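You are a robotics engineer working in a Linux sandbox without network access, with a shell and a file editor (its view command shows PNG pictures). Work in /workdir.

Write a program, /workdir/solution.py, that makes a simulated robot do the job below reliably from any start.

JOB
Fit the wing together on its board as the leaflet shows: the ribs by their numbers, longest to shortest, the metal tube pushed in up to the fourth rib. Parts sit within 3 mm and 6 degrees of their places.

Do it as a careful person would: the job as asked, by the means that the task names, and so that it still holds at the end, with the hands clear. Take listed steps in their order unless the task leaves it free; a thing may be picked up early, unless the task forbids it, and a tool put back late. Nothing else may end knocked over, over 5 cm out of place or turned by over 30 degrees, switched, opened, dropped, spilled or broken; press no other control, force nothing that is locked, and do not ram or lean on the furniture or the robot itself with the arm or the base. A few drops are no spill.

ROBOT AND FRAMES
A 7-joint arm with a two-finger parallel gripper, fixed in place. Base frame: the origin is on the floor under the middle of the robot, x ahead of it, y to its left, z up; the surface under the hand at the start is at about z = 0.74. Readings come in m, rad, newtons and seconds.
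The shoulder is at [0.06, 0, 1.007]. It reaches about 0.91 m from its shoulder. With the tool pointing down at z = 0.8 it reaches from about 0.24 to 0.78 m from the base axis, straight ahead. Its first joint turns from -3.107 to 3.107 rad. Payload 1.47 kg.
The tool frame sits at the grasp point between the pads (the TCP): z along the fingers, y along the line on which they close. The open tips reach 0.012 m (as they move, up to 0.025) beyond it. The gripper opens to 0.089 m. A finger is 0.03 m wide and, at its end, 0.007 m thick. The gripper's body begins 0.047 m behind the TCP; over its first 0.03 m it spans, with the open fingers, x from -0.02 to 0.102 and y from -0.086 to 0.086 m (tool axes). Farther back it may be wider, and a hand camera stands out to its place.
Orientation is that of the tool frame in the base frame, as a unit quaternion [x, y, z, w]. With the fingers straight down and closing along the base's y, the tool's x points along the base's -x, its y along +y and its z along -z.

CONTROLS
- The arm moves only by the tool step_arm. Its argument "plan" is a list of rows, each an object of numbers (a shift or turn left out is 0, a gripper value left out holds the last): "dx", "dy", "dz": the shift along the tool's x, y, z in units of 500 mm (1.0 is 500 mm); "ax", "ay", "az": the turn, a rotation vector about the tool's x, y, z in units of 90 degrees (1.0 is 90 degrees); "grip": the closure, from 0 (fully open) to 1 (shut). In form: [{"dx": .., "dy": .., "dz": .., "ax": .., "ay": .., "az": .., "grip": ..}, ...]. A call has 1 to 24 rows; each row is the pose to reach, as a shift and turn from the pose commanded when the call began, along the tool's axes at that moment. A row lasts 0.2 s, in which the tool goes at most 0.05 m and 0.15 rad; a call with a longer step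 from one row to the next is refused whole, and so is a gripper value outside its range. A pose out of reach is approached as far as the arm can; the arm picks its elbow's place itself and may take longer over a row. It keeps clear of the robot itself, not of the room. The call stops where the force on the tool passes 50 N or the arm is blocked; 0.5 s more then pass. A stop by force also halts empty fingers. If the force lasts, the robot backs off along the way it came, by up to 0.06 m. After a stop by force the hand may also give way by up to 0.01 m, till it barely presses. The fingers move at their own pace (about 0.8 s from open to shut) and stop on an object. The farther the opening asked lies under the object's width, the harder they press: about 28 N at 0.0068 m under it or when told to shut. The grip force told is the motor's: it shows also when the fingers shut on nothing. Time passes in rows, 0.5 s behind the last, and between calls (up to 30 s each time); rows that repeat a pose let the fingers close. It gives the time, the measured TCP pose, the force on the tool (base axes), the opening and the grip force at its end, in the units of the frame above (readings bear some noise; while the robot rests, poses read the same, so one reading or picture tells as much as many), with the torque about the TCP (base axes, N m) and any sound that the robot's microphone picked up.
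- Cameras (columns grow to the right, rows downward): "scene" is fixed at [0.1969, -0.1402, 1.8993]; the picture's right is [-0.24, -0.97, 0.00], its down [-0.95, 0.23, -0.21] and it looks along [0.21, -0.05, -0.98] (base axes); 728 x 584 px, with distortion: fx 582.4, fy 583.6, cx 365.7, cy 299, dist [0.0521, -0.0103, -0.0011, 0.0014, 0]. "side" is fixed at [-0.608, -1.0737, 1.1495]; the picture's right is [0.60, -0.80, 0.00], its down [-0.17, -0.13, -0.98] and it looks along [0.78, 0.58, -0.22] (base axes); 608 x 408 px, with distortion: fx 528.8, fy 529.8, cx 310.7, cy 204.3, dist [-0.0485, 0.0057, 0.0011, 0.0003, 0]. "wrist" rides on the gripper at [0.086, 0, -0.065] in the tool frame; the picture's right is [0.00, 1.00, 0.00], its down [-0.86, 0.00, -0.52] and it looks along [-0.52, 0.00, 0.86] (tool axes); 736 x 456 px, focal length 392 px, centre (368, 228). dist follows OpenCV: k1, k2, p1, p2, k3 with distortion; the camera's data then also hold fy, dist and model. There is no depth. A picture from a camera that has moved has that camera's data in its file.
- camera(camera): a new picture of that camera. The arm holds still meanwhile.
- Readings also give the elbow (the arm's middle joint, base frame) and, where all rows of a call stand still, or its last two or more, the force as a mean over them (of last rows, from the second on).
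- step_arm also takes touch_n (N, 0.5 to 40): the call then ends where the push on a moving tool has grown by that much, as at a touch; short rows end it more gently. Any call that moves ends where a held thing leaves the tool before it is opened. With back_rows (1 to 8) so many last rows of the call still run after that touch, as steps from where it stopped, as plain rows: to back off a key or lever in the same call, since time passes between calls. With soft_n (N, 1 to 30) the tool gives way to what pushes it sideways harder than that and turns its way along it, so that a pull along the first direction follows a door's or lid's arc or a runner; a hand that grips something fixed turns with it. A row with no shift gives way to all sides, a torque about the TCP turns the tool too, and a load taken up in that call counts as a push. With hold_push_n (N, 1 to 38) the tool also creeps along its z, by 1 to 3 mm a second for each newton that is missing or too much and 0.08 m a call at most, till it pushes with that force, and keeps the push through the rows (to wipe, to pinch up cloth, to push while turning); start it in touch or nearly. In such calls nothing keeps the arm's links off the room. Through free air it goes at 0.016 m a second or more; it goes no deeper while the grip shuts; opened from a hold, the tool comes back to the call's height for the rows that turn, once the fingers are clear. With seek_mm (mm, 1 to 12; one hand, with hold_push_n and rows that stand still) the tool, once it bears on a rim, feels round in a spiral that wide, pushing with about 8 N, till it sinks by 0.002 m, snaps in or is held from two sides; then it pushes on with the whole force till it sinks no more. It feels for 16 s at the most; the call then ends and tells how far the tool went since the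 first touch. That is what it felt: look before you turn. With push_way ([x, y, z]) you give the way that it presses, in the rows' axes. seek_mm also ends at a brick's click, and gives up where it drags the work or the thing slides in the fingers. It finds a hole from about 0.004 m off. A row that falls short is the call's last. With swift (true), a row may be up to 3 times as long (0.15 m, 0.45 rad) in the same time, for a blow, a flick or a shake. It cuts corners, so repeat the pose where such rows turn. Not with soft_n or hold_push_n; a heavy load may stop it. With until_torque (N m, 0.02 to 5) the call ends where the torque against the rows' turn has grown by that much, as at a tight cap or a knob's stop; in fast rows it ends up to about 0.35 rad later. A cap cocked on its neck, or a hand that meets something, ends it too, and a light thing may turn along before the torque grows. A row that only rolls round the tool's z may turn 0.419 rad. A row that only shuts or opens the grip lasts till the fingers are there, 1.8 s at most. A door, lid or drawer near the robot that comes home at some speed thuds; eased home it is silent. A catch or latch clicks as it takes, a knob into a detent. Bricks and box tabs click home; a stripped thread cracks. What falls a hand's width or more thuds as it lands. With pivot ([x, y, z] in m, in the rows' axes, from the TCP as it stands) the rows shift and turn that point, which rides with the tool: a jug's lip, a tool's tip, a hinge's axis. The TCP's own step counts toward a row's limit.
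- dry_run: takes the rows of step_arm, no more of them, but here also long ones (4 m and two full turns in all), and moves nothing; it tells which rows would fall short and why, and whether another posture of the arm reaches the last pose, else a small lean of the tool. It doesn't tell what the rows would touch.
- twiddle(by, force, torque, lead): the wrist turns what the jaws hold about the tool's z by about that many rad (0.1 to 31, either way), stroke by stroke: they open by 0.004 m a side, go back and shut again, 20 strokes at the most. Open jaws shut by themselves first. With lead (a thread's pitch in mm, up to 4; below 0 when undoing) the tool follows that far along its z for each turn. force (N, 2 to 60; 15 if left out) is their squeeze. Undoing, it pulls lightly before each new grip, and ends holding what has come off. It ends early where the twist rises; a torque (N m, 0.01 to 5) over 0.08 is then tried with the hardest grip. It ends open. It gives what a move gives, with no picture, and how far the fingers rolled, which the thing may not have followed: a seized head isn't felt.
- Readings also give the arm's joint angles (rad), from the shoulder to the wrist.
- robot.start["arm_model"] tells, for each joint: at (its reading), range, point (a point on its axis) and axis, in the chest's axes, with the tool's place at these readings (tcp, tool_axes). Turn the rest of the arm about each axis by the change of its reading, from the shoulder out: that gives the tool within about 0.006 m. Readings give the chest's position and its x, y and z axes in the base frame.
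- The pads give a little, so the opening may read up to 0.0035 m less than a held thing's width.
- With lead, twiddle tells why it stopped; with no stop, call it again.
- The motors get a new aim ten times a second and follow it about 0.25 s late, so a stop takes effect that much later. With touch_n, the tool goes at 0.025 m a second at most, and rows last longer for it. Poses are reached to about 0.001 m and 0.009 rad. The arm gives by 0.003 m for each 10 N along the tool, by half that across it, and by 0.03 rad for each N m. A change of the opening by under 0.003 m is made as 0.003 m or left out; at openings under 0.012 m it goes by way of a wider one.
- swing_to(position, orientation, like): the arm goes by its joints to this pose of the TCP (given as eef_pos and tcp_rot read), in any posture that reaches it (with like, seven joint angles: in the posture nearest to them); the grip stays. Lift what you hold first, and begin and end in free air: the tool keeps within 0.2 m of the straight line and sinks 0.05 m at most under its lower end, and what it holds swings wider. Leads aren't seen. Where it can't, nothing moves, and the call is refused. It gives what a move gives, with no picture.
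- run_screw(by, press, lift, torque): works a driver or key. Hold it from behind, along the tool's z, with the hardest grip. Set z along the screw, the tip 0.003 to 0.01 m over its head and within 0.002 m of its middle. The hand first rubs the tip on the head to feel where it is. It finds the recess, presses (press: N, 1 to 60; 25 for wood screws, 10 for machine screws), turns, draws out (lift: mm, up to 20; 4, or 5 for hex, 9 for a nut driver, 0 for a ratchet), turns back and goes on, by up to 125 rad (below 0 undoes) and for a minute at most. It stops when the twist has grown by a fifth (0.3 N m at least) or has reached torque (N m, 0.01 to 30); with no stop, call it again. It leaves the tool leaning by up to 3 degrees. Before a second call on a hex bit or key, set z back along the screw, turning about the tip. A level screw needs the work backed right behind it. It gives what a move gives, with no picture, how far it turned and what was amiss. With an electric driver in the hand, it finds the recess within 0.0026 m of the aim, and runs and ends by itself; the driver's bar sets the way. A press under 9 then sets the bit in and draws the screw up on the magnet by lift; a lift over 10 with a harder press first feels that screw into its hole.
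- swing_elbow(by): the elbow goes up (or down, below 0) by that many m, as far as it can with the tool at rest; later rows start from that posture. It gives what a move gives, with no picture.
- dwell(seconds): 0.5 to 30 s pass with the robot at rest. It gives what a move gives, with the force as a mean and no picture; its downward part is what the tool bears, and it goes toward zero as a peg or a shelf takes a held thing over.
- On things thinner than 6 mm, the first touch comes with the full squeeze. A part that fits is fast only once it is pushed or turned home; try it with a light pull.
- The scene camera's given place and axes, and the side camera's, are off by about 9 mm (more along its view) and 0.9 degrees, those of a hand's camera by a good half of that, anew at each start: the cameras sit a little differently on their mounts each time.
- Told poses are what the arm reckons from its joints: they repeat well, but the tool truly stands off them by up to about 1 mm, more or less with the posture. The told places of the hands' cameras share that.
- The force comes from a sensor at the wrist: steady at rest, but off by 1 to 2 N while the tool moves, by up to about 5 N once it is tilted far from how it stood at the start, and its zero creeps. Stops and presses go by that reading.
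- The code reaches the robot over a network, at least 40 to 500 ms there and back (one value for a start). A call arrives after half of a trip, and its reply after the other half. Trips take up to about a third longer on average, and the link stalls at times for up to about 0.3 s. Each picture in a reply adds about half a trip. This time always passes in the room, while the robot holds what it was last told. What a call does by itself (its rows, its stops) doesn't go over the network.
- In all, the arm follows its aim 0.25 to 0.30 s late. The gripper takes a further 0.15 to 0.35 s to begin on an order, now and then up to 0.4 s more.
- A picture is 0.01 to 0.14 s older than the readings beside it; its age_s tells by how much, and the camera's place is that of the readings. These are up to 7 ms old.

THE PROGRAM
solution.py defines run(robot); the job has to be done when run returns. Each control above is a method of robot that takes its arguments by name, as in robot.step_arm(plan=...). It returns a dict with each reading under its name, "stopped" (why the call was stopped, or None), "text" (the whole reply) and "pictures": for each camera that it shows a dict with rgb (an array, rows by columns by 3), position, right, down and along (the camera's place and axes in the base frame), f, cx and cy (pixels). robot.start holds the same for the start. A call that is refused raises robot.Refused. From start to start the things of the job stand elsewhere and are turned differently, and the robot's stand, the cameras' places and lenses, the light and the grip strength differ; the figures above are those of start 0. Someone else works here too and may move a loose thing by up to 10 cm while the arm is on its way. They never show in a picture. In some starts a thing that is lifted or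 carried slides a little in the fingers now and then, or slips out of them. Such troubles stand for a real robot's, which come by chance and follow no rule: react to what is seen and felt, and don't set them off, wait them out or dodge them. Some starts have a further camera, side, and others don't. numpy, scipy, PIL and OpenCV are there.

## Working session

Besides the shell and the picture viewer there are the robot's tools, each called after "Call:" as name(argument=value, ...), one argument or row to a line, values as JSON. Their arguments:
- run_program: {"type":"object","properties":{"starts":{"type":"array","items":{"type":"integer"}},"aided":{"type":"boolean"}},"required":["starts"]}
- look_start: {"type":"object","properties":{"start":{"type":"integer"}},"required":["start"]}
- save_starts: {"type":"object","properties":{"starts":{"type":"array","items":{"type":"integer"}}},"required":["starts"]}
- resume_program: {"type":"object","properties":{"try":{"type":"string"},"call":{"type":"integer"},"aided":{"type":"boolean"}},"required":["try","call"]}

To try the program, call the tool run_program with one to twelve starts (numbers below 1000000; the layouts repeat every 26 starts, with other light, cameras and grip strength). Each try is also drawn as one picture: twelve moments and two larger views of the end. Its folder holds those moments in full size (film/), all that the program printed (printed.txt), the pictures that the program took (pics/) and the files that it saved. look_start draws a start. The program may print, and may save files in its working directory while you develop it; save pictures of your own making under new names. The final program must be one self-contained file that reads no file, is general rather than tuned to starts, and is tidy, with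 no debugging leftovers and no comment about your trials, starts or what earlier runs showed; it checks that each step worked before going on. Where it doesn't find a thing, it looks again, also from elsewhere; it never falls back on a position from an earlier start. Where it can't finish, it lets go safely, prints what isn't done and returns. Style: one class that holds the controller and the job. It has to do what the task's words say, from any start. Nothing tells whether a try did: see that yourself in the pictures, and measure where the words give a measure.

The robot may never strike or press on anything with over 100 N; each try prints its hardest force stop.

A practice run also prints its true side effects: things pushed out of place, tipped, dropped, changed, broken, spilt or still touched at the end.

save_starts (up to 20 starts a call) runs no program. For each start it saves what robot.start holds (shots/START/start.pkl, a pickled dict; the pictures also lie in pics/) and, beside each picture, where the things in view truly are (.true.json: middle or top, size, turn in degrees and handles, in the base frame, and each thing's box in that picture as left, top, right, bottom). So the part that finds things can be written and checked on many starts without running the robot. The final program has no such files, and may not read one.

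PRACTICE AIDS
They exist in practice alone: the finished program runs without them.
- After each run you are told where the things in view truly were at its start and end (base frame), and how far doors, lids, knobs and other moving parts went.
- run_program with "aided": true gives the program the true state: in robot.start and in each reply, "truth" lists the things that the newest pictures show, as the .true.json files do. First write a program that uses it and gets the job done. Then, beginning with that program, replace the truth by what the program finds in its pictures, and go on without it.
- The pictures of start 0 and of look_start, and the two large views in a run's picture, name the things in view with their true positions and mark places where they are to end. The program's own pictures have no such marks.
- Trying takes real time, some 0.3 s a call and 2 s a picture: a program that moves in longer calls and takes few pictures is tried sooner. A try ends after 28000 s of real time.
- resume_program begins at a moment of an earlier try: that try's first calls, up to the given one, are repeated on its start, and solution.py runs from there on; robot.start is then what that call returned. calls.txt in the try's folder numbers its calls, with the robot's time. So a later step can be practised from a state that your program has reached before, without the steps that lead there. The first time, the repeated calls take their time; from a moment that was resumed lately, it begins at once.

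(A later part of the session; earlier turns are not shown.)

View /workdir/v/a.png

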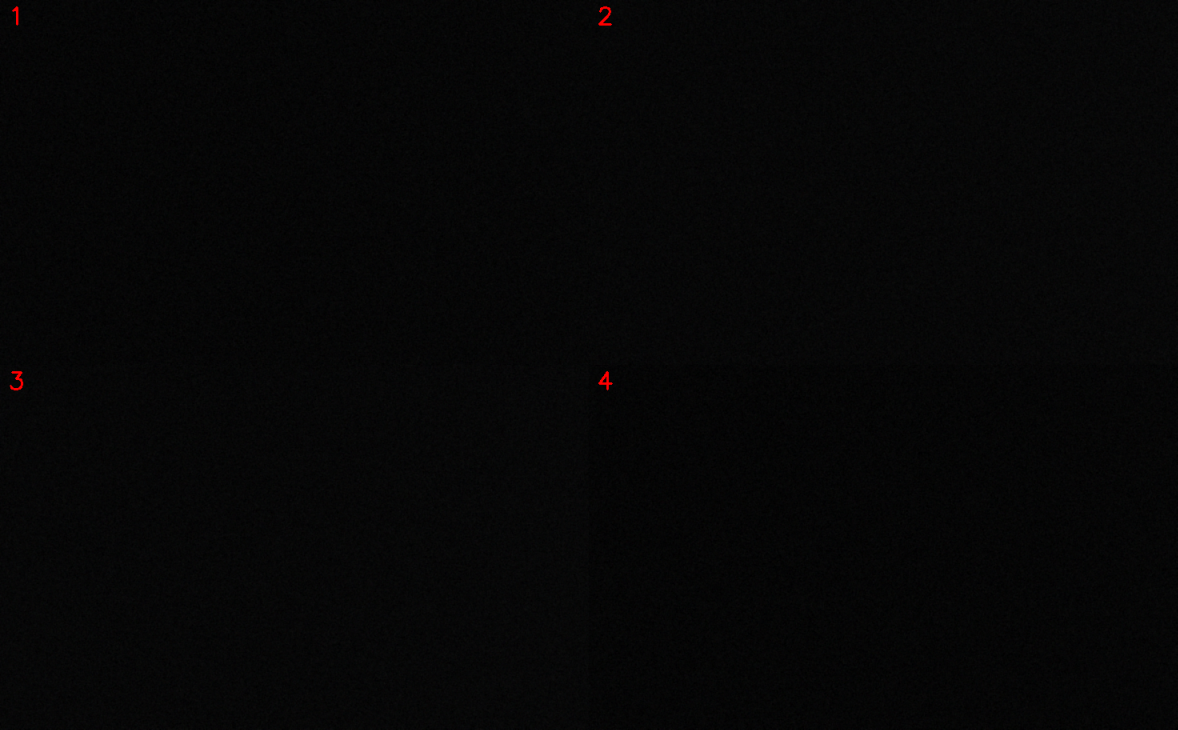

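```bash
cd /workdir && ls && cat build.sh && wc -l src/* && cat src/a_geometry.py src/b_vision.py
```

```text
base.py
build.sh
cal.py
cal_006_start11.npy
cal_006_start11.pkl
cal_007_start0.npy
cal_007_start0.pkl
carbon_pics.pkl
geo.py
lay.py
layouts.pkl
lg.py
mkresume.py
off.py
off2.py
pics
rect.py
rib_pics.pkl
runs
sheet.py
shots
solution.py
src
src_v1
src_v2
src_v3
src_v4
src_v5
src_v6
start0
sub.py
t1.py
t10.py
t11.py
t12.py
t13.py
t14.py
t15.py
t16.py
t17.py
t18.py
t19.py
t2.py
t20.py
t21.py
t22.py
t23.py
t24.py
t25.py
t26.py
t27.py
t28.py
t29.py
t3.py
t30.py
t31.py
t32.py
t33.py
t34.py
t35.py
t36.py
t37.py
t38.py
t39.py
t4.py
t40.py
t41.py
t42.py
t43.py
t44.py
t45.py
t46.py
t5.py
t6.py
t7.py
t8.py
t9.py
v
cd /workdir && cat src/a_geometry.py src/b_vision.py src/c_find.py src/d_robot.py src/x_dev.py > solution.py && python -m pyflakes solution.py 2>/dev/null; python -c "import ast;ast.parse(open('/workdir/solution.py').read())"
  344 src/a_geometry.py
  250 src/b_vision.py
  287 src/c_find.py
  672 src/d_robot.py
  101 src/x_dev.py
   21 src/y_exp.py
   96 src/y_phys.py
   59 src/y_survey.py
 1830 total
"""Assembles the glider wing on its building board.

Lengths are in mm and poses are 4 x 4 matrices.  The board's frame has its origin in the middle
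of the top face, x (u) from root to tip and y (v) toward the leading edge.  A part's frame has
its origin in the middle of its underside, x along it and y across it, where the fingers close.
"""
from copy import copy
from itertools import product
from types import SimpleNamespace

import cv2
import numpy as np
from scipy.spatial.transform import Rotation

TABLE_Z = 740.0
BOARD_Z = 760.0
RACK_Z = 744.0
REST_Z = 752.0
SHOULDER = np.array([60.0, 0.0, 1007.0])
FULL_OPENING = 88.9
CAMERA_TILT = 0.5429
CRUISE_Z = 865.0
TIPPING = 1.134
ATTEMPTS = 10
LOOKOUTS = ((425, 20), (320, -110), (0, 60), (620, 160), (560, -140), (380, 260), (-425, 20), (-320, -110), (0, -120),
            (-600, 120))


# ---------------------------------------------------------------- poses

def pose(x=0.0, y=0.0, z=0.0, yaw=0.0, pitch=0.0, roll=0.0):
    matrix = np.eye(4)
    matrix[:3, :3] = Rotation.from_euler('ZYX', [yaw, pitch, roll]).as_matrix()
    matrix[:3, 3] = x, y, z
    return matrix


def twist(step):
    """The pose made of a shift (mm) and a rotation vector (mrad)."""
    matrix = np.eye(4)
    matrix[:3, :3] = cv2.Rodrigues(np.array(step[3:], float) / 1000)[0]
    matrix[:3, 3] = step[:3]
    return matrix


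def untwist(matrix):
    return np.r_[matrix[:3, 3], Rotation.from_matrix(matrix[:3, :3]).as_rotvec() * 1000]


def inverse(matrix):
    result = np.eye(4)
    result[:3, :3] = matrix[:3, :3].T
    result[:3, 3] = -matrix[:3, :3].T @ matrix[:3, 3]
    return result


def apply(matrix, points):
    return np.asarray(points, float) @ matrix[:3, :3].T + matrix[:3, 3]


def shifted(matrix, step):
    result = matrix.copy()
    result[:3, 3] += step
    return result


def raised(matrix, height):
    return shifted(matrix, (0, 0, height))


def wrap(angle):
    return (angle + np.pi) % (2 * np.pi) - np.pi


def heading_of(matrix):
    return np.arctan2(matrix[1, 0], matrix[0, 0])


def bearing_of(point):
    return np.arctan2(point[1] - SHOULDER[1], point[0] - SHOULDER[0])


def aligned(matrix, other):
    """A pose, turned end for end if that makes it head the same way as another."""
    return matrix @ pose(yaw=np.pi * (matrix[:3, 0] @ other[:3, 0] < 0))


def hand(point, heading, lean=0.0, roll=0.0):
    """The tool pointing down, its camera toward heading and its fingers leaning that way."""
    return pose(*point, heading, -lean, np.pi + roll)


def fingertip(opening):
    """How far the fingertips reach beyond the TCP."""
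    return np.sqrt(55.0 ** 2 - (35.465 - (FULL_OPENING - opening) / 2) ** 2) - 30.0


CAMERA = pose(86, 0, -65, 0, -CAMERA_TILT) @ pose(yaw=np.pi / 2)
HAND = np.array([(0, 0, 25), (115, 25, -60), (115, -25, -60), (115, 0, -110), (0, 70, -50), (0, -70, -50),
                 (0, 0, -150), (0, 0, -300)])


def aimed(tool, point, distance):
    """The tool's pose, shifted so that the camera looks straight at a point."""
    return shifted(tool, point - apply(tool @ CAMERA, (0, 0, distance)))


def viewpoint(point, distance, heading, lean):
    return aimed(hand(point, heading, lean), point, distance)


def strain(tool):
    """How hard a pose is for the arm: 0 when easy, over 1 at the end of its reach or of its wrist's turn."""
    wrist = apply(tool, (0, 0, -247)) - SHOULDER
    axial = wrist @ tool[:3, 2]
    stretch = np.hypot(axial, np.sqrt(wrist @ wrist - axial ** 2) - 76)
    turn = abs(wrap(heading_of(tool) - bearing_of(tool[:3, 3])))
    return max(0.0, (stretch - 600) / 40, (230 - stretch) / 40, (turn - 2.3) / 0.6) ** 2 + 10 * (stretch > 644)


def intrusion(tool, width, points):
    """How deep the deepest of some points lies in the room that the fingers need round a part of this width."""
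    x, y, z = apply(inverse(tool), points).T
    return np.min([17 - abs(x), abs(y) - width / 2, width / 2 + 12 - abs(y), fingertip(width) - z], 0).max(initial=0)


def path(start, end, stride):
    """Poses from start to end, a row apart, turning the way that the wrist's last joint allows."""
    ends = []
    for matrix in (start, end):
        yaw, pitch, roll = Rotation.from_matrix(matrix[:3, :3]).as_euler('ZYX')
        bearing = bearing_of(matrix[:3, 3])
        ends.append(np.r_[matrix[:3, 3], bearing + wrap(yaw - bearing), pitch, roll % (2 * np.pi)])
    change = ends[1] - ends[0]
    turn = abs(change[3]) * 0.4 + np.linalg.norm(change[3:]) * 0.6 + np.linalg.norm(change[4:]) * 0.5
    count = int(np.ceil(max(np.linalg.norm(change[:3]) / stride, turn / 0.14, 1e-6)))
    return [pose(*(ends[0] + change * (k + 1) / count)) for k in range(count)]


def trail(start, targets, stride):
    """Poses from start through all targets."""
    poses = [start]
    for target in targets:
        if np.abs(target - poses[-1]).max() > 1e-6:
            poses += path(poses[-1], target, stride)
    return poses[1:] or [start]


def nearest_on_path(poses, point):
    """The pose along a path of poses that lies nearest to a point."""
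    options = []
    for start, end in zip(poses, poses[1:]):
        step = untwist(inverse(start) @ end)
        share = apply(inverse(start), point) @ step[:3] / max(step[:3] @ step[:3], 1e-9)
        options.append(start @ twist(step * np.clip(share, 0, 1)))
    return min(options, key=lambda option: np.linalg.norm(option[:3, 3] - point))


# ---------------------------------------------------------------- shapes

def prism(outline, axis, low, high, spacing=2.5):
    """A polygon drawn out along an axis, with sample points on all its edges."""
    outline = np.array(outline, float)
    sides = np.roll(outline, -1, 0) - outline
    turn = np.sign(np.sum(outline[:, 0] * sides[:, 1] - outline[:, 1] * sides[:, 0]))
    normals = np.insert(turn * sides[:, ::-1] * [1, -1], axis, 0, 1)
    normals /= np.linalg.norm(normals, axis=1)[:, None]
    near, far = np.insert(outline, axis, low, 1), np.insert(outline, axis, high, 1)
    cap = np.eye(3)[axis]
    faces, samples = [near, far], []
    for i in range(len(outline)):
        j = (i + 1) % len(outline)
        faces.append(np.array([near[i], near[j], far[j], far[i]]))
        for a, b, first, second in ((near[i], near[j], normals[i], -cap), (far[i], far[j], normals[i], cap),
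                                    (near[i], far[i], normals[i], normals[i - 1])):
            length = np.linalg.norm(b - a)
            count = max(1, round(length / (spacing if length > 30 else spacing / 2)) - 1)
            for share in (np.arange(count) + 1) / (count + 1):
                samples.append([a + (b - a) * share, (b - a) / length, first, second])
    return SimpleNamespace(faces=faces, samples=np.array(samples), corners=np.vstack([near, far]))


def moved(shape, matrix):
    samples = shape.samples @ matrix[:3, :3].T
    samples[:, 0] += matrix[:3, 3]
    return SimpleNamespace(faces=[apply(matrix, face) for face in shape.faces], samples=samples,
                           corners=apply(matrix, shape.corners))


def joined(shapes):
    return SimpleNamespace(faces=[face for shape in shapes for face in shape.faces],
                           samples=np.vstack([shape.samples for shape in shapes]),
                           corners=np.vstack([shape.corners for shape in shapes]))


def slot(middle, width, mouth, floor):
    """Corners of a square slot, from low x to high x."""
    a, b = middle - width / 2, middle + width / 2
    return [(a, mouth), (a, floor), (b, floor), (b, mouth)]


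def chord(u):
    return 190 - 6 * (u + 159) / 44


def spar_shape(height, sweep):
    top = []
    for x in np.arange(-154, 155, 44) / np.cos(sweep):
        top += [(x - 3.1, height), (x - 2.2, height - 2), (x - 2.2, height / 2),
                (x + 2.2, height / 2), (x + 2.2, height - 2), (x + 3.1, height)]
    bottom = [(-166, 0)] + slot(-44, 9.2, 0, 3) + [(168, 0)]
    return prism(bottom + [(168, height)] + top[::-1] + [(-166, height)], 1, -2, 2)


def rib_top(c, x):
    s = ((c - 34) / 2 + 10.65 - x) / c
    return 1.4 * c * (0.2969 * np.sqrt(s) - 0.126 * s - 0.3516 * s ** 2 + 0.2843 * s ** 3 - 0.1015 * s ** 4)


def rib_shape(c):
    half, main = (c - 34) / 2, 0.22 * c - 6.35
    notch, floor = main + 20, rib_top(c, main + 20) - 9
    bottom = [(-half, 0)] + slot(main - 0.4 * c, 4.8, 0, 6) + slot(main, 4.6, 0, 7) + [(half, 0)]
    nose = [(x, rib_top(c, x)) for x in np.linspace(half, notch + 4.2, 4)]
    dip = [(notch + 3.25, floor + 7), (notch + 3.25, floor), (notch - 3.25, floor), (notch - 3.25, floor + 7.5)]
    back = [(x, rib_top(c, x)) for x in np.linspace(notch - 4.2, -half, 13)]
    return prism(bottom + nose + dip + back, 1, -2, 2)


def tip_shape(low=0.0):
    flat = slot(-32.6, 5.4, 15, 2.5) + slot(26.1, 4.6, 15, 2.5) + slot(46.1, 7.5, 15, 6)
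    arc = [(55.25, 15), (55.1, 9), (54, 4.4), (52, 0.6), (48, -3.5), (44, -6.25), (40, -8.3), (30, -11.6),
           (20, -13.55), (10, -14.65)]
    return prism(flat + arc + [(0, -15)] + [(-x, y) for x, y in arc[::-1]], 2, low, 16)


def box_outline(width, height):
    return [(-width / 2, 0), (width / 2, 0), (width / 2, height), (-width / 2, height)]


def make_part(name, kind, body, place, tips, spots, rolls=(), face=None):
    """A part with its place on the board.

    tips is the height above its underside to which the fingertips go, spots are the points along it where
    the fingers find room at that place, and rolls are the angles by which it can fall over.
    """
    length, width, height = np.ptp(body.corners, axis=0)
    part = SimpleNamespace(name=name, kind=kind, material=kind, body=body, shape=face or body, place=place,
                           length=length, width=width, height=height, roll=0.0, offset=np.eye(4),
                           tips=tips, spots={spot: abs(spot - spots[0]) / 150 for spot in spots}, crowding={},
                           balance=0.05 * length * (kind == 'rib'), crosswise=False,
                           pose=None, last_seen=None, blocked=[], fitted=False)
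    part.fallen = [posture_of(part, roll) for roll in np.radians(rolls)]
    return part


def resting(body, roll):
    """The pose that rolls a body and lays it centred on the plane z = 0."""
    _, y, z = apply(pose(roll=roll), body.corners).T
    return pose(0, -(y.min() + y.max()) / 2, -z.min(), roll=roll)


def posture_of(part, roll):
    """A part that has rolled by an angle, as a part of its own; its place is where it can be laid down."""
    posture = copy(part)
    posture.roll, posture.offset, posture.tips = roll, resting(part.body, roll), None
    posture.body = posture.shape = moved(part.body, posture.offset)
    _, posture.width, posture.height = np.ptp(posture.body.corners, axis=0)
    posture.spots = {part.balance + step: abs(step) / 100 + 2 * (abs(step) > 9)
                     for step in range(-168, 169, 8 if part.kind == 'rib' else 24)
                     if abs(part.balance + step) < part.length / 2 + 5}
    if part.kind == 'spar':
        posture.material = 'rib'
        posture.place = pose(-5, 6, 8, roll=0.45) if abs(roll) > 2.5 else part.place
    elif part.kind == 'tip':
        posture.tips, posture.place = 5, pose(100, -99)
    elif part.kind == 'rib' and roll:
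        side, (u, v, _) = 2 * np.sign(roll), part.place[:3, 3]
        posture.shape = moved(prism(part.body.faces[0][:, ::2], 1, side - 0.01, side + 0.01), posture.offset)
        posture.material, posture.place = 'face', pose(np.clip(u + 8, -140, 146), v, 13, np.pi / 2)
    elif part.kind != 'rib':
        posture.crosswise, posture.place = True, pose(-5, -7, 12.6, -np.pi / 2, 0.0296)
        posture.spots = {135: 0, -135: 0, 150: 0.3, -150: 0.3, 0: 4}
    return posture


def section(part, spot):
    """The middle and the width of a part where the fingers close on it, and the height that their tips go to."""
    x, y, z = part.body.samples[:, 0].T
    near = abs(x - spot) < 15
    y, z = y[near], z[near]
    tips = z.min() - 1 if np.ptp(y) > 10 else max(z.min() - 1, z.max() - 14)
    return (y.min() + y.max()) / 2, np.ptp(y), tips if part.tips is None else part.tips


def make_parts():
    """The parts in the leaflet's order."""
    nose = prism([(-4.5, 0), (3, 0), (4.5, 2), (4.5, 5.5), (1.8, 10.2), (-4.5, 14)], 0, -167, 167)
    wedge = prism([(11, 0), (11, 8), (-11, 4), (-11, 0)], 0, -167, 167)
    tube = prism([(4 * np.cos(a), 4 + 4 * np.sin(a)) for a in np.arange(16) * np.pi / 8], 0, -85, 85)
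    spar_spots, edge_spots = (0, -18, 24, 55, -72, 80, -103, 103), (0, -24, 24, -55, 55, -80, 80, -103, 103)
    ribs = [make_part(f'rib {i + 1}', 'rib', rib_shape(chord(u)), pose(u, 46.35 - 0.22 * chord(u), 0, np.pi / 2),
                      7, (max(0, 10 - 3 * i), -6), (90, -90, 50, -50)) for i, u in enumerate(range(-159, 150, 44))]
    return [
        make_part('main spar', 'spar', spar_shape(14, 0), pose(-5, 40), 4, spar_spots, (90, -90, 180)),
        make_part('rear spar', 'spar', spar_shape(12, 0.05449), pose(-5, -27.6, 0, 0.05449), 3.5, spar_spots,
                  (90, -90, 180)),
        make_part('leading edge', 'edge', nose, pose(-5, 82.82, 0, -0.03816), 0.5, edge_spots, (90, -120)),
        make_part('trailing edge', 'edge', wedge, pose(-5, -70.68, 0, 0.09787), -1.2, edge_spots, (90, -90)),
        *ribs,
        make_part('carbon spar', 'carbon', prism(box_outline(6, 9), 0, -160, 160), pose(-5, 60, 12.5, 0, 0.021),
                  2, (0, -44, 44, -88, 88), (90,)),
        make_part('tip block', 'tip', tip_shape(), pose(166.7, 13.9, 0, np.pi / 2), 11, (0,), face=tip_shape(15.99)),
        make_part('tube', 'tube', tube, pose(-114, 13, 8), -1, (-28, -12))]


def jig_blocks(parts):
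    """The orange blocks that are glued to the board."""
    def block(length, top, at):
        return moved(prism([(0, 0), (5, 0), (5, top), (1.5, top), (0, top - 1.5)], 0, -length / 2, length / 2), at)

    blocks = []
    for part in parts[:4]:
        top = 7 if part.height > 10 else 4.5
        for x in np.array([-132, 132]) / part.place[0, 0]:
            for turn in (0, np.pi):
                blocks.append(block(12, top, part.place @ pose(x, yaw=turn) @ pose(y=part.width / 2 + 0.35)))
        if part.kind == 'spar':
            blocks.append(moved(prism(box_outline(16, 2.6), 0, -4, 4), part.place @ pose(-44)))
        else:
            for turn in (-np.pi / 2, np.pi / 2):
                blocks.append(block(part.width, top, part.place @ pose(yaw=turn) @ pose(y=167.5)))
    return blocks + [block(16, 7, pose(182.4, 14, 0, -np.pi / 2))]


def plan_lines():
    """Sample points and directions on the lines that are printed on the board."""
    ends = [((u, 40 + 0.28 * chord(u), 0), (u, 40 - 0.72 * chord(u), 0)) for u in range(-159, 150, 44)]
    ends += [((-170, 40 + k * chord(-170), 0), (160, 40 + k * chord(160), 0)) for k in (0, -0.4, 0.28, -0.72)]
    samples = []
    for a, b in np.array(ends, float):
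        length = np.linalg.norm(b - a)
        samples += [[a + (b - a) * s / length - [0, 0.17, 0], (b - a) / length] for s in np.arange(1.5, length, 3)]
    return np.array(samples)


# ---------------------------------------------------------------- pictures

TABLE_TINT = np.array([-0.28, -0.21])


def tint_of(colours):
    """Log ratios of red and of blue to green."""
    logs = np.log(colours + 4)
    return logs[..., 0] - logs[..., 1], logs[..., 2] - logs[..., 1]


def white_balance(rgb):
    """Gains that give the green table its true tint, or None if the picture shows no table."""
    colours = cv2.blur(rgb, (5, 5))[::4, ::4].reshape(-1, 3).astype(np.float32)
    red, blue = tint_of(colours)
    green = (red < -0.06) & (blue < -0.08) & (red + blue < -0.33) & (colours[:, 1] > 40)
    if green.mean() < 0.05:
        return None
    shift = TABLE_TINT - [np.median(red[green]), np.median(blue[green])]
    return np.exp([shift[0], 0, shift[1]]).astype(np.float32)


def is_table(colours):
    red, blue = tint_of(colours)
    return (red < -0.1) & (blue < -0.05) & (colours[..., 1] > 12)


def is_paper(colours, white):
    """Whether colours can be those of the board's paper, which looks warmer in the shade of wood."""
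    red, blue = tint_of(colours)
    level = colours[..., 1] / white
    return (red - blue < np.interp(level, (0.35, 0.85), (0.47, 0.19))) & (red > -0.13) & (level > 0.16)


def is_kind(colours, kind, white):
    """Whether colours can be those of a part of this kind."""
    red, blue = tint_of(colours)
    if kind == 'sheet':
        return is_paper(colours, white)
    if kind == 'block':
        return (red > 0.3) & (red - blue > 0.7)
    if kind == 'tip':
        return (red > 0.5) & (blue > -0.4) & (colours[..., 0] > 0.25 * white)
    if kind == 'carbon':
        level = colours[..., 1] / white
        return (red > -0.1) & (red - blue < np.interp(level, (0.15, 0.3), (0.2, 0.08))) & (level < 0.7)
    if kind == 'tube':
        return (red > -0.1) & (red - blue < 0.2)
    if kind == 'face':
        return (red > 0) & (red < 0.26) & (red - blue > 0.25) & (colours[..., 1] > 0.45 * white)
    if kind == 'edge':
        return (red > -0.04) & (red < 0.3) & (red - blue > 0.12) & (colours[..., 1] > 0.2 * white)
    return (red > 0.02) & (red < 0.62) & (red - blue > 0.25)


def make_view(picture, position, opening, gains):
    """A picture with the tool's pose; the picture's axes tell the tool's turn more finely than the readings."""
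    axes = Rotation.from_matrix(np.array([picture['right'], picture['down'], picture['along']]).T).as_matrix()
    tool = pose(*position)
    tool[:3, :3] = axes @ CAMERA[:3, :3].T
    rgb = np.asarray(picture['rgb']).astype(np.float32)
    image = rgb * gains
    burnt = (rgb[..., 0] > 248) & (image[..., 2] < 0.85 * image[..., 1])
    image[burnt, 0] = np.maximum(image[burnt, 0], 1.08 * image[burnt, 1])
    table = is_table(cv2.blur(image, (3, 3)))
    white = min(250.0, 1.75 * np.median(image[..., 1][table])) if table.mean() > 0.01 else 200.0
    return SimpleNamespace(image=image, camera=tool @ CAMERA, tool=tool, opening=opening, white=white,
                           focal=picture['f'], centre=np.array([picture['cx'], picture['cy']]) - 0.5)


def project(view, points):
    """Pixels of points that are given in the camera's frame."""
    return points[..., :2] / np.maximum(points[..., 2:], 5) * view.focal + view.centre


def paint(view, shape, relation, scale=1):
    """The mask of a shape whose pose in the camera's frame is relation."""
    mask = np.zeros(np.array(view.image.shape[:2]) * scale, np.uint8)
    for face in shape.faces:
        points = apply(relation, face)
        if points[:, 2].min() < 10:
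            points = clip_near(points)
        if len(points):
            pixels = (project(view, points) + 0.5) * scale - 0.5
            cv2.fillPoly(mask, [np.round(pixels * 16).astype(np.int32)], 1, shift=4)
    return mask


def clip_near(points, near=10):
    kept = []
    for a, b in zip(points, np.roll(points, -1, 0)):
        if a[2] >= near:
            kept.append(a)
        if (a[2] >= near) != (b[2] >= near):
            kept.append(a + (b - a) * (near - a[2]) / (b[2] - a[2]))
    return np.array(kept)


def unhidden(view, mount):
    """The mask of the pixels that the fingers leave free."""
    end, half = fingertip(view.opening), view.opening / 2
    fingers = [prism([(side * half, end), (side * (half + 7.5), end), (side * (half + 9), end - 17),
                      (side * (half + 13), end - 17), (side * (half + 24), end - 70), (side * half, end - 70)],
                     0, -15.5, 15.5, 50) for side in (-1, 1)]
    mask = paint(view, joined(fingers), inverse(CAMERA @ mount))
    mask[[0, -1]] = 0
    free = cv2.dilate(mask, np.ones((9, 9), np.uint8)) == 0
    free[:2], free[-2:], free[:, :2], free[:, -2:] = False, False, False, False
    return free


def read_mask(mask, pixels):
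    """A mask's values at pixels; False outside the picture."""
    cells = np.round(pixels).astype(int)
    inside = (cells >= 0).all(-1) & (cells < mask.shape[::-1]).all(-1)
    cells = np.where(inside[..., None], cells, 0)
    return inside & (mask[cells[..., 1], cells[..., 0]] > 0)


def read_image(view, pixels):
    pixels = pixels.astype(np.float32)
    return cv2.remap(view.image, pixels[..., 0], pixels[..., 1], cv2.INTER_LINEAR, borderMode=cv2.BORDER_REPLICATE)


def crosswise(view, points, directions, relation):
    """Pixels of points on edges, and unit vectors across those edges in the picture."""
    pixels = project(view, apply(relation, points))
    along = project(view, apply(relation, points + 0.1 * directions)) - pixels
    along /= np.linalg.norm(along, axis=1)[:, None] + 1e-12
    return pixels, along[:, ::-1] * [1, -1]


def outline(view, shape, relation):
    """The visible points of a shape's outline: in its frame, as pixels, and their outward normals."""
    eye = inverse(relation)[:3, 3]
    points, directions, first, second = shape.samples.transpose(1, 0, 2)
    rim = ((eye - points) * first).sum(1) * ((eye - points) * second).sum(1) < 0
    rim &= apply(relation, points)[:, 2] > 20
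    points = points[rim]
    pixels, normals = crosswise(view, points, directions[rim], relation)
    mask = paint(view, shape, relation, 2)
    ahead, behind = (read_mask(mask, (pixels + side * normals) * 2 + 0.5) for side in (1.2, -1.2))
    normals[ahead] *= -1
    keep = (ahead != behind) & read_mask(view.free, pixels)
    return points[keep], pixels[keep], normals[keep]


def profiles(view, pixels, normals, offsets, spread=1):
    """Colours along the normals, and whether the fingers leave them free."""
    spots = pixels[:, None] + normals[:, None] * offsets[:, None]
    sideways = (normals[:, ::-1] * [1, -1])[:, None]
    colours = np.mean([read_image(view, spots + k * sideways) for k in range(-spread, spread + 1)], 0)
    return colours, read_mask(view.free, spots)


NO_MARKS = np.zeros((0, 3)), np.zeros((0, 2)), np.zeros((0, 2))


def contrast(inner, outer):
    """Weights that tell two lights apart, mainly by tint, as shading changes their brightness."""
    change, mean = outer - inner, outer + inner
    share = (change * mean).sum(-1, keepdims=True) / ((mean * mean).sum(-1, keepdims=True) + 1e-12)
    weights = change - 0.96 * share * mean
    return weights, np.maximum((weights * change).sum(-1), 1e-12)


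def outline_marks(view, shape, kind, relation, reach):
    """Points of a shape's outline, each with the nearest place where the picture shows that outline."""
    points, pixels, normals = outline(view, shape, relation)
    if not len(points):
        return NO_MARKS
    offsets = np.arange(-reach - 4, reach + 4.1, 0.5)
    colours, free = profiles(view, pixels, normals, offsets)
    body = is_kind(colours, kind, view.white) & free
    if kind == 'tip':
        ground = colours[..., 0] - colours[..., 1] < 0.15 * view.white
    elif kind in ('face', 'carbon'):
        ground = ~body
    elif kind == 'sheet':
        ground = is_table(colours) | is_kind(colours, 'rib', view.white)
    else:
        ground = is_table(colours) | is_paper(colours, view.white) & read_mask(view.board, pixels)[:, None]
        if kind == 'tube':
            ground |= is_kind(colours, 'rib', view.white)
        else:
            body &= ~ground
    ground &= free & ~body
    light = (colours / 255) ** 2.2
    at = np.arange(8, len(offsets) - 8)
    steep = contrast(np.roll(light, 2, 1), np.roll(light, -2, 1))[1]
    edge = (steep[:, at] >= steep[:, at - 1]) & (steep[:, at] > steep[:, at + 1])
    edge &= steep[:, at] > 0.12 * contrast(light[:, at - 6], light[:, at + 6])[1]
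    edge &= (ground[:, at + 4] | ground[:, at + 7]) & (body[:, at - 3] | body[:, at - 6]) & ~ground[:, at - 3]
    found = edge.any(1)
    best = at[np.where(edge, np.abs(offsets[at]), np.inf).argmin(1)][found]
    window = np.take_along_axis(light[found], (best[:, None] + np.arange(-5, 6))[..., None], 1)
    inner, outer = window[:, :2].mean(1), window[:, -2:].mean(1)
    weights, total = contrast(inner, outer)
    level = ((window - inner[:, None]) * weights[:, None]).sum(2) / total[:, None]
    shift = offsets[best] - 2.75 + 0.5 * (1 - np.clip(2 * level - 0.5, 0, 1)).sum(1)
    return points[found], pixels[found] + normals[found] * shift[:, None], normals[found]


def line_marks(view, lines, relation, reach):
    """Points of the printed lines, each with the place where the picture shows a line."""
    pixels, normals = crosswise(view, lines[:, 0], lines[:, 1], relation)
    keep = read_mask(view.free, pixels) & (apply(relation, lines[:, 0])[:, 2] > 20)
    if not keep.any():
        return NO_MARKS
    points, pixels, normals = lines[keep, 0], pixels[keep], normals[keep]
    offsets = np.arange(-reach - 4, reach + 4.1, 0.5)
    colours, free = profiles(view, pixels, normals, offsets, 3)
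    red = colours[..., 0]
    paper = is_paper(colours, view.white) & free
    depth = np.minimum(red[:, :-14], red[:, 14:]) - red[:, 7:-7]
    depth *= paper[:, :-14] & paper[:, 14:] & (np.abs(red[:, :-14] - red[:, 14:]) < 0.06 * view.white)
    depth *= colours[:, 7:-7, 2] > red[:, 7:-7] - 0.04 * view.white
    best, rows = depth.argmax(1), np.arange(len(depth))
    window = np.take_along_axis(red, best[:, None] + np.arange(15), 1)
    ink = np.clip(np.linspace(window[:, 0], window[:, -1], 15, axis=1) - window, 0, None) ** 2
    shift = offsets[best] + 0.5 * (ink * np.arange(15)).sum(1) / (ink.sum(1) + 1e-6)
    found = depth[rows, best] > 0.03 * view.white
    return points[found], (pixels + normals * shift[:, None])[found], normals[found]


def adjust(views, relate, gauge, spreads, reaches):
    """Fits unknowns so that a model meets the pictures.

    relate(unknowns) gives the model's pose in each camera's frame, gauge(view, relation, reach) the marks,
    and spreads how far each unknown may be from zero.  Also returns how many marks agree.
    """
    spreads = np.array(spreads, float)
    unknowns = np.zeros(len(spreads))

    def misses(values):
        return np.concatenate([((project(view, apply(relation, points)) - pixels) * normals).sum(1)
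                               for view, relation, (points, pixels, normals) in zip(views, relate(values), marks)])

    for reach in reaches:
        marks = [gauge(view, relation, reach) for view, relation in zip(views, relate(unknowns))]
        now = misses(unknowns)
        slopes = np.array([misses(unknowns + step) - now for step in np.eye(len(spreads)) * 0.1]).T * 10
        step = np.zeros(len(spreads))
        for scale in np.geomspace(reach, reach / 5, 5):
            weighted = slopes.T / (1 + ((now + slopes @ step) / scale) ** 2)
            step = -np.linalg.solve(weighted @ slopes + np.diag(spreads ** -2), weighted @ now + unknowns / spreads ** 2)
        unknowns = unknowns + step
    return unknowns, int((np.abs(misses(unknowns)) < 1.0).sum())
```

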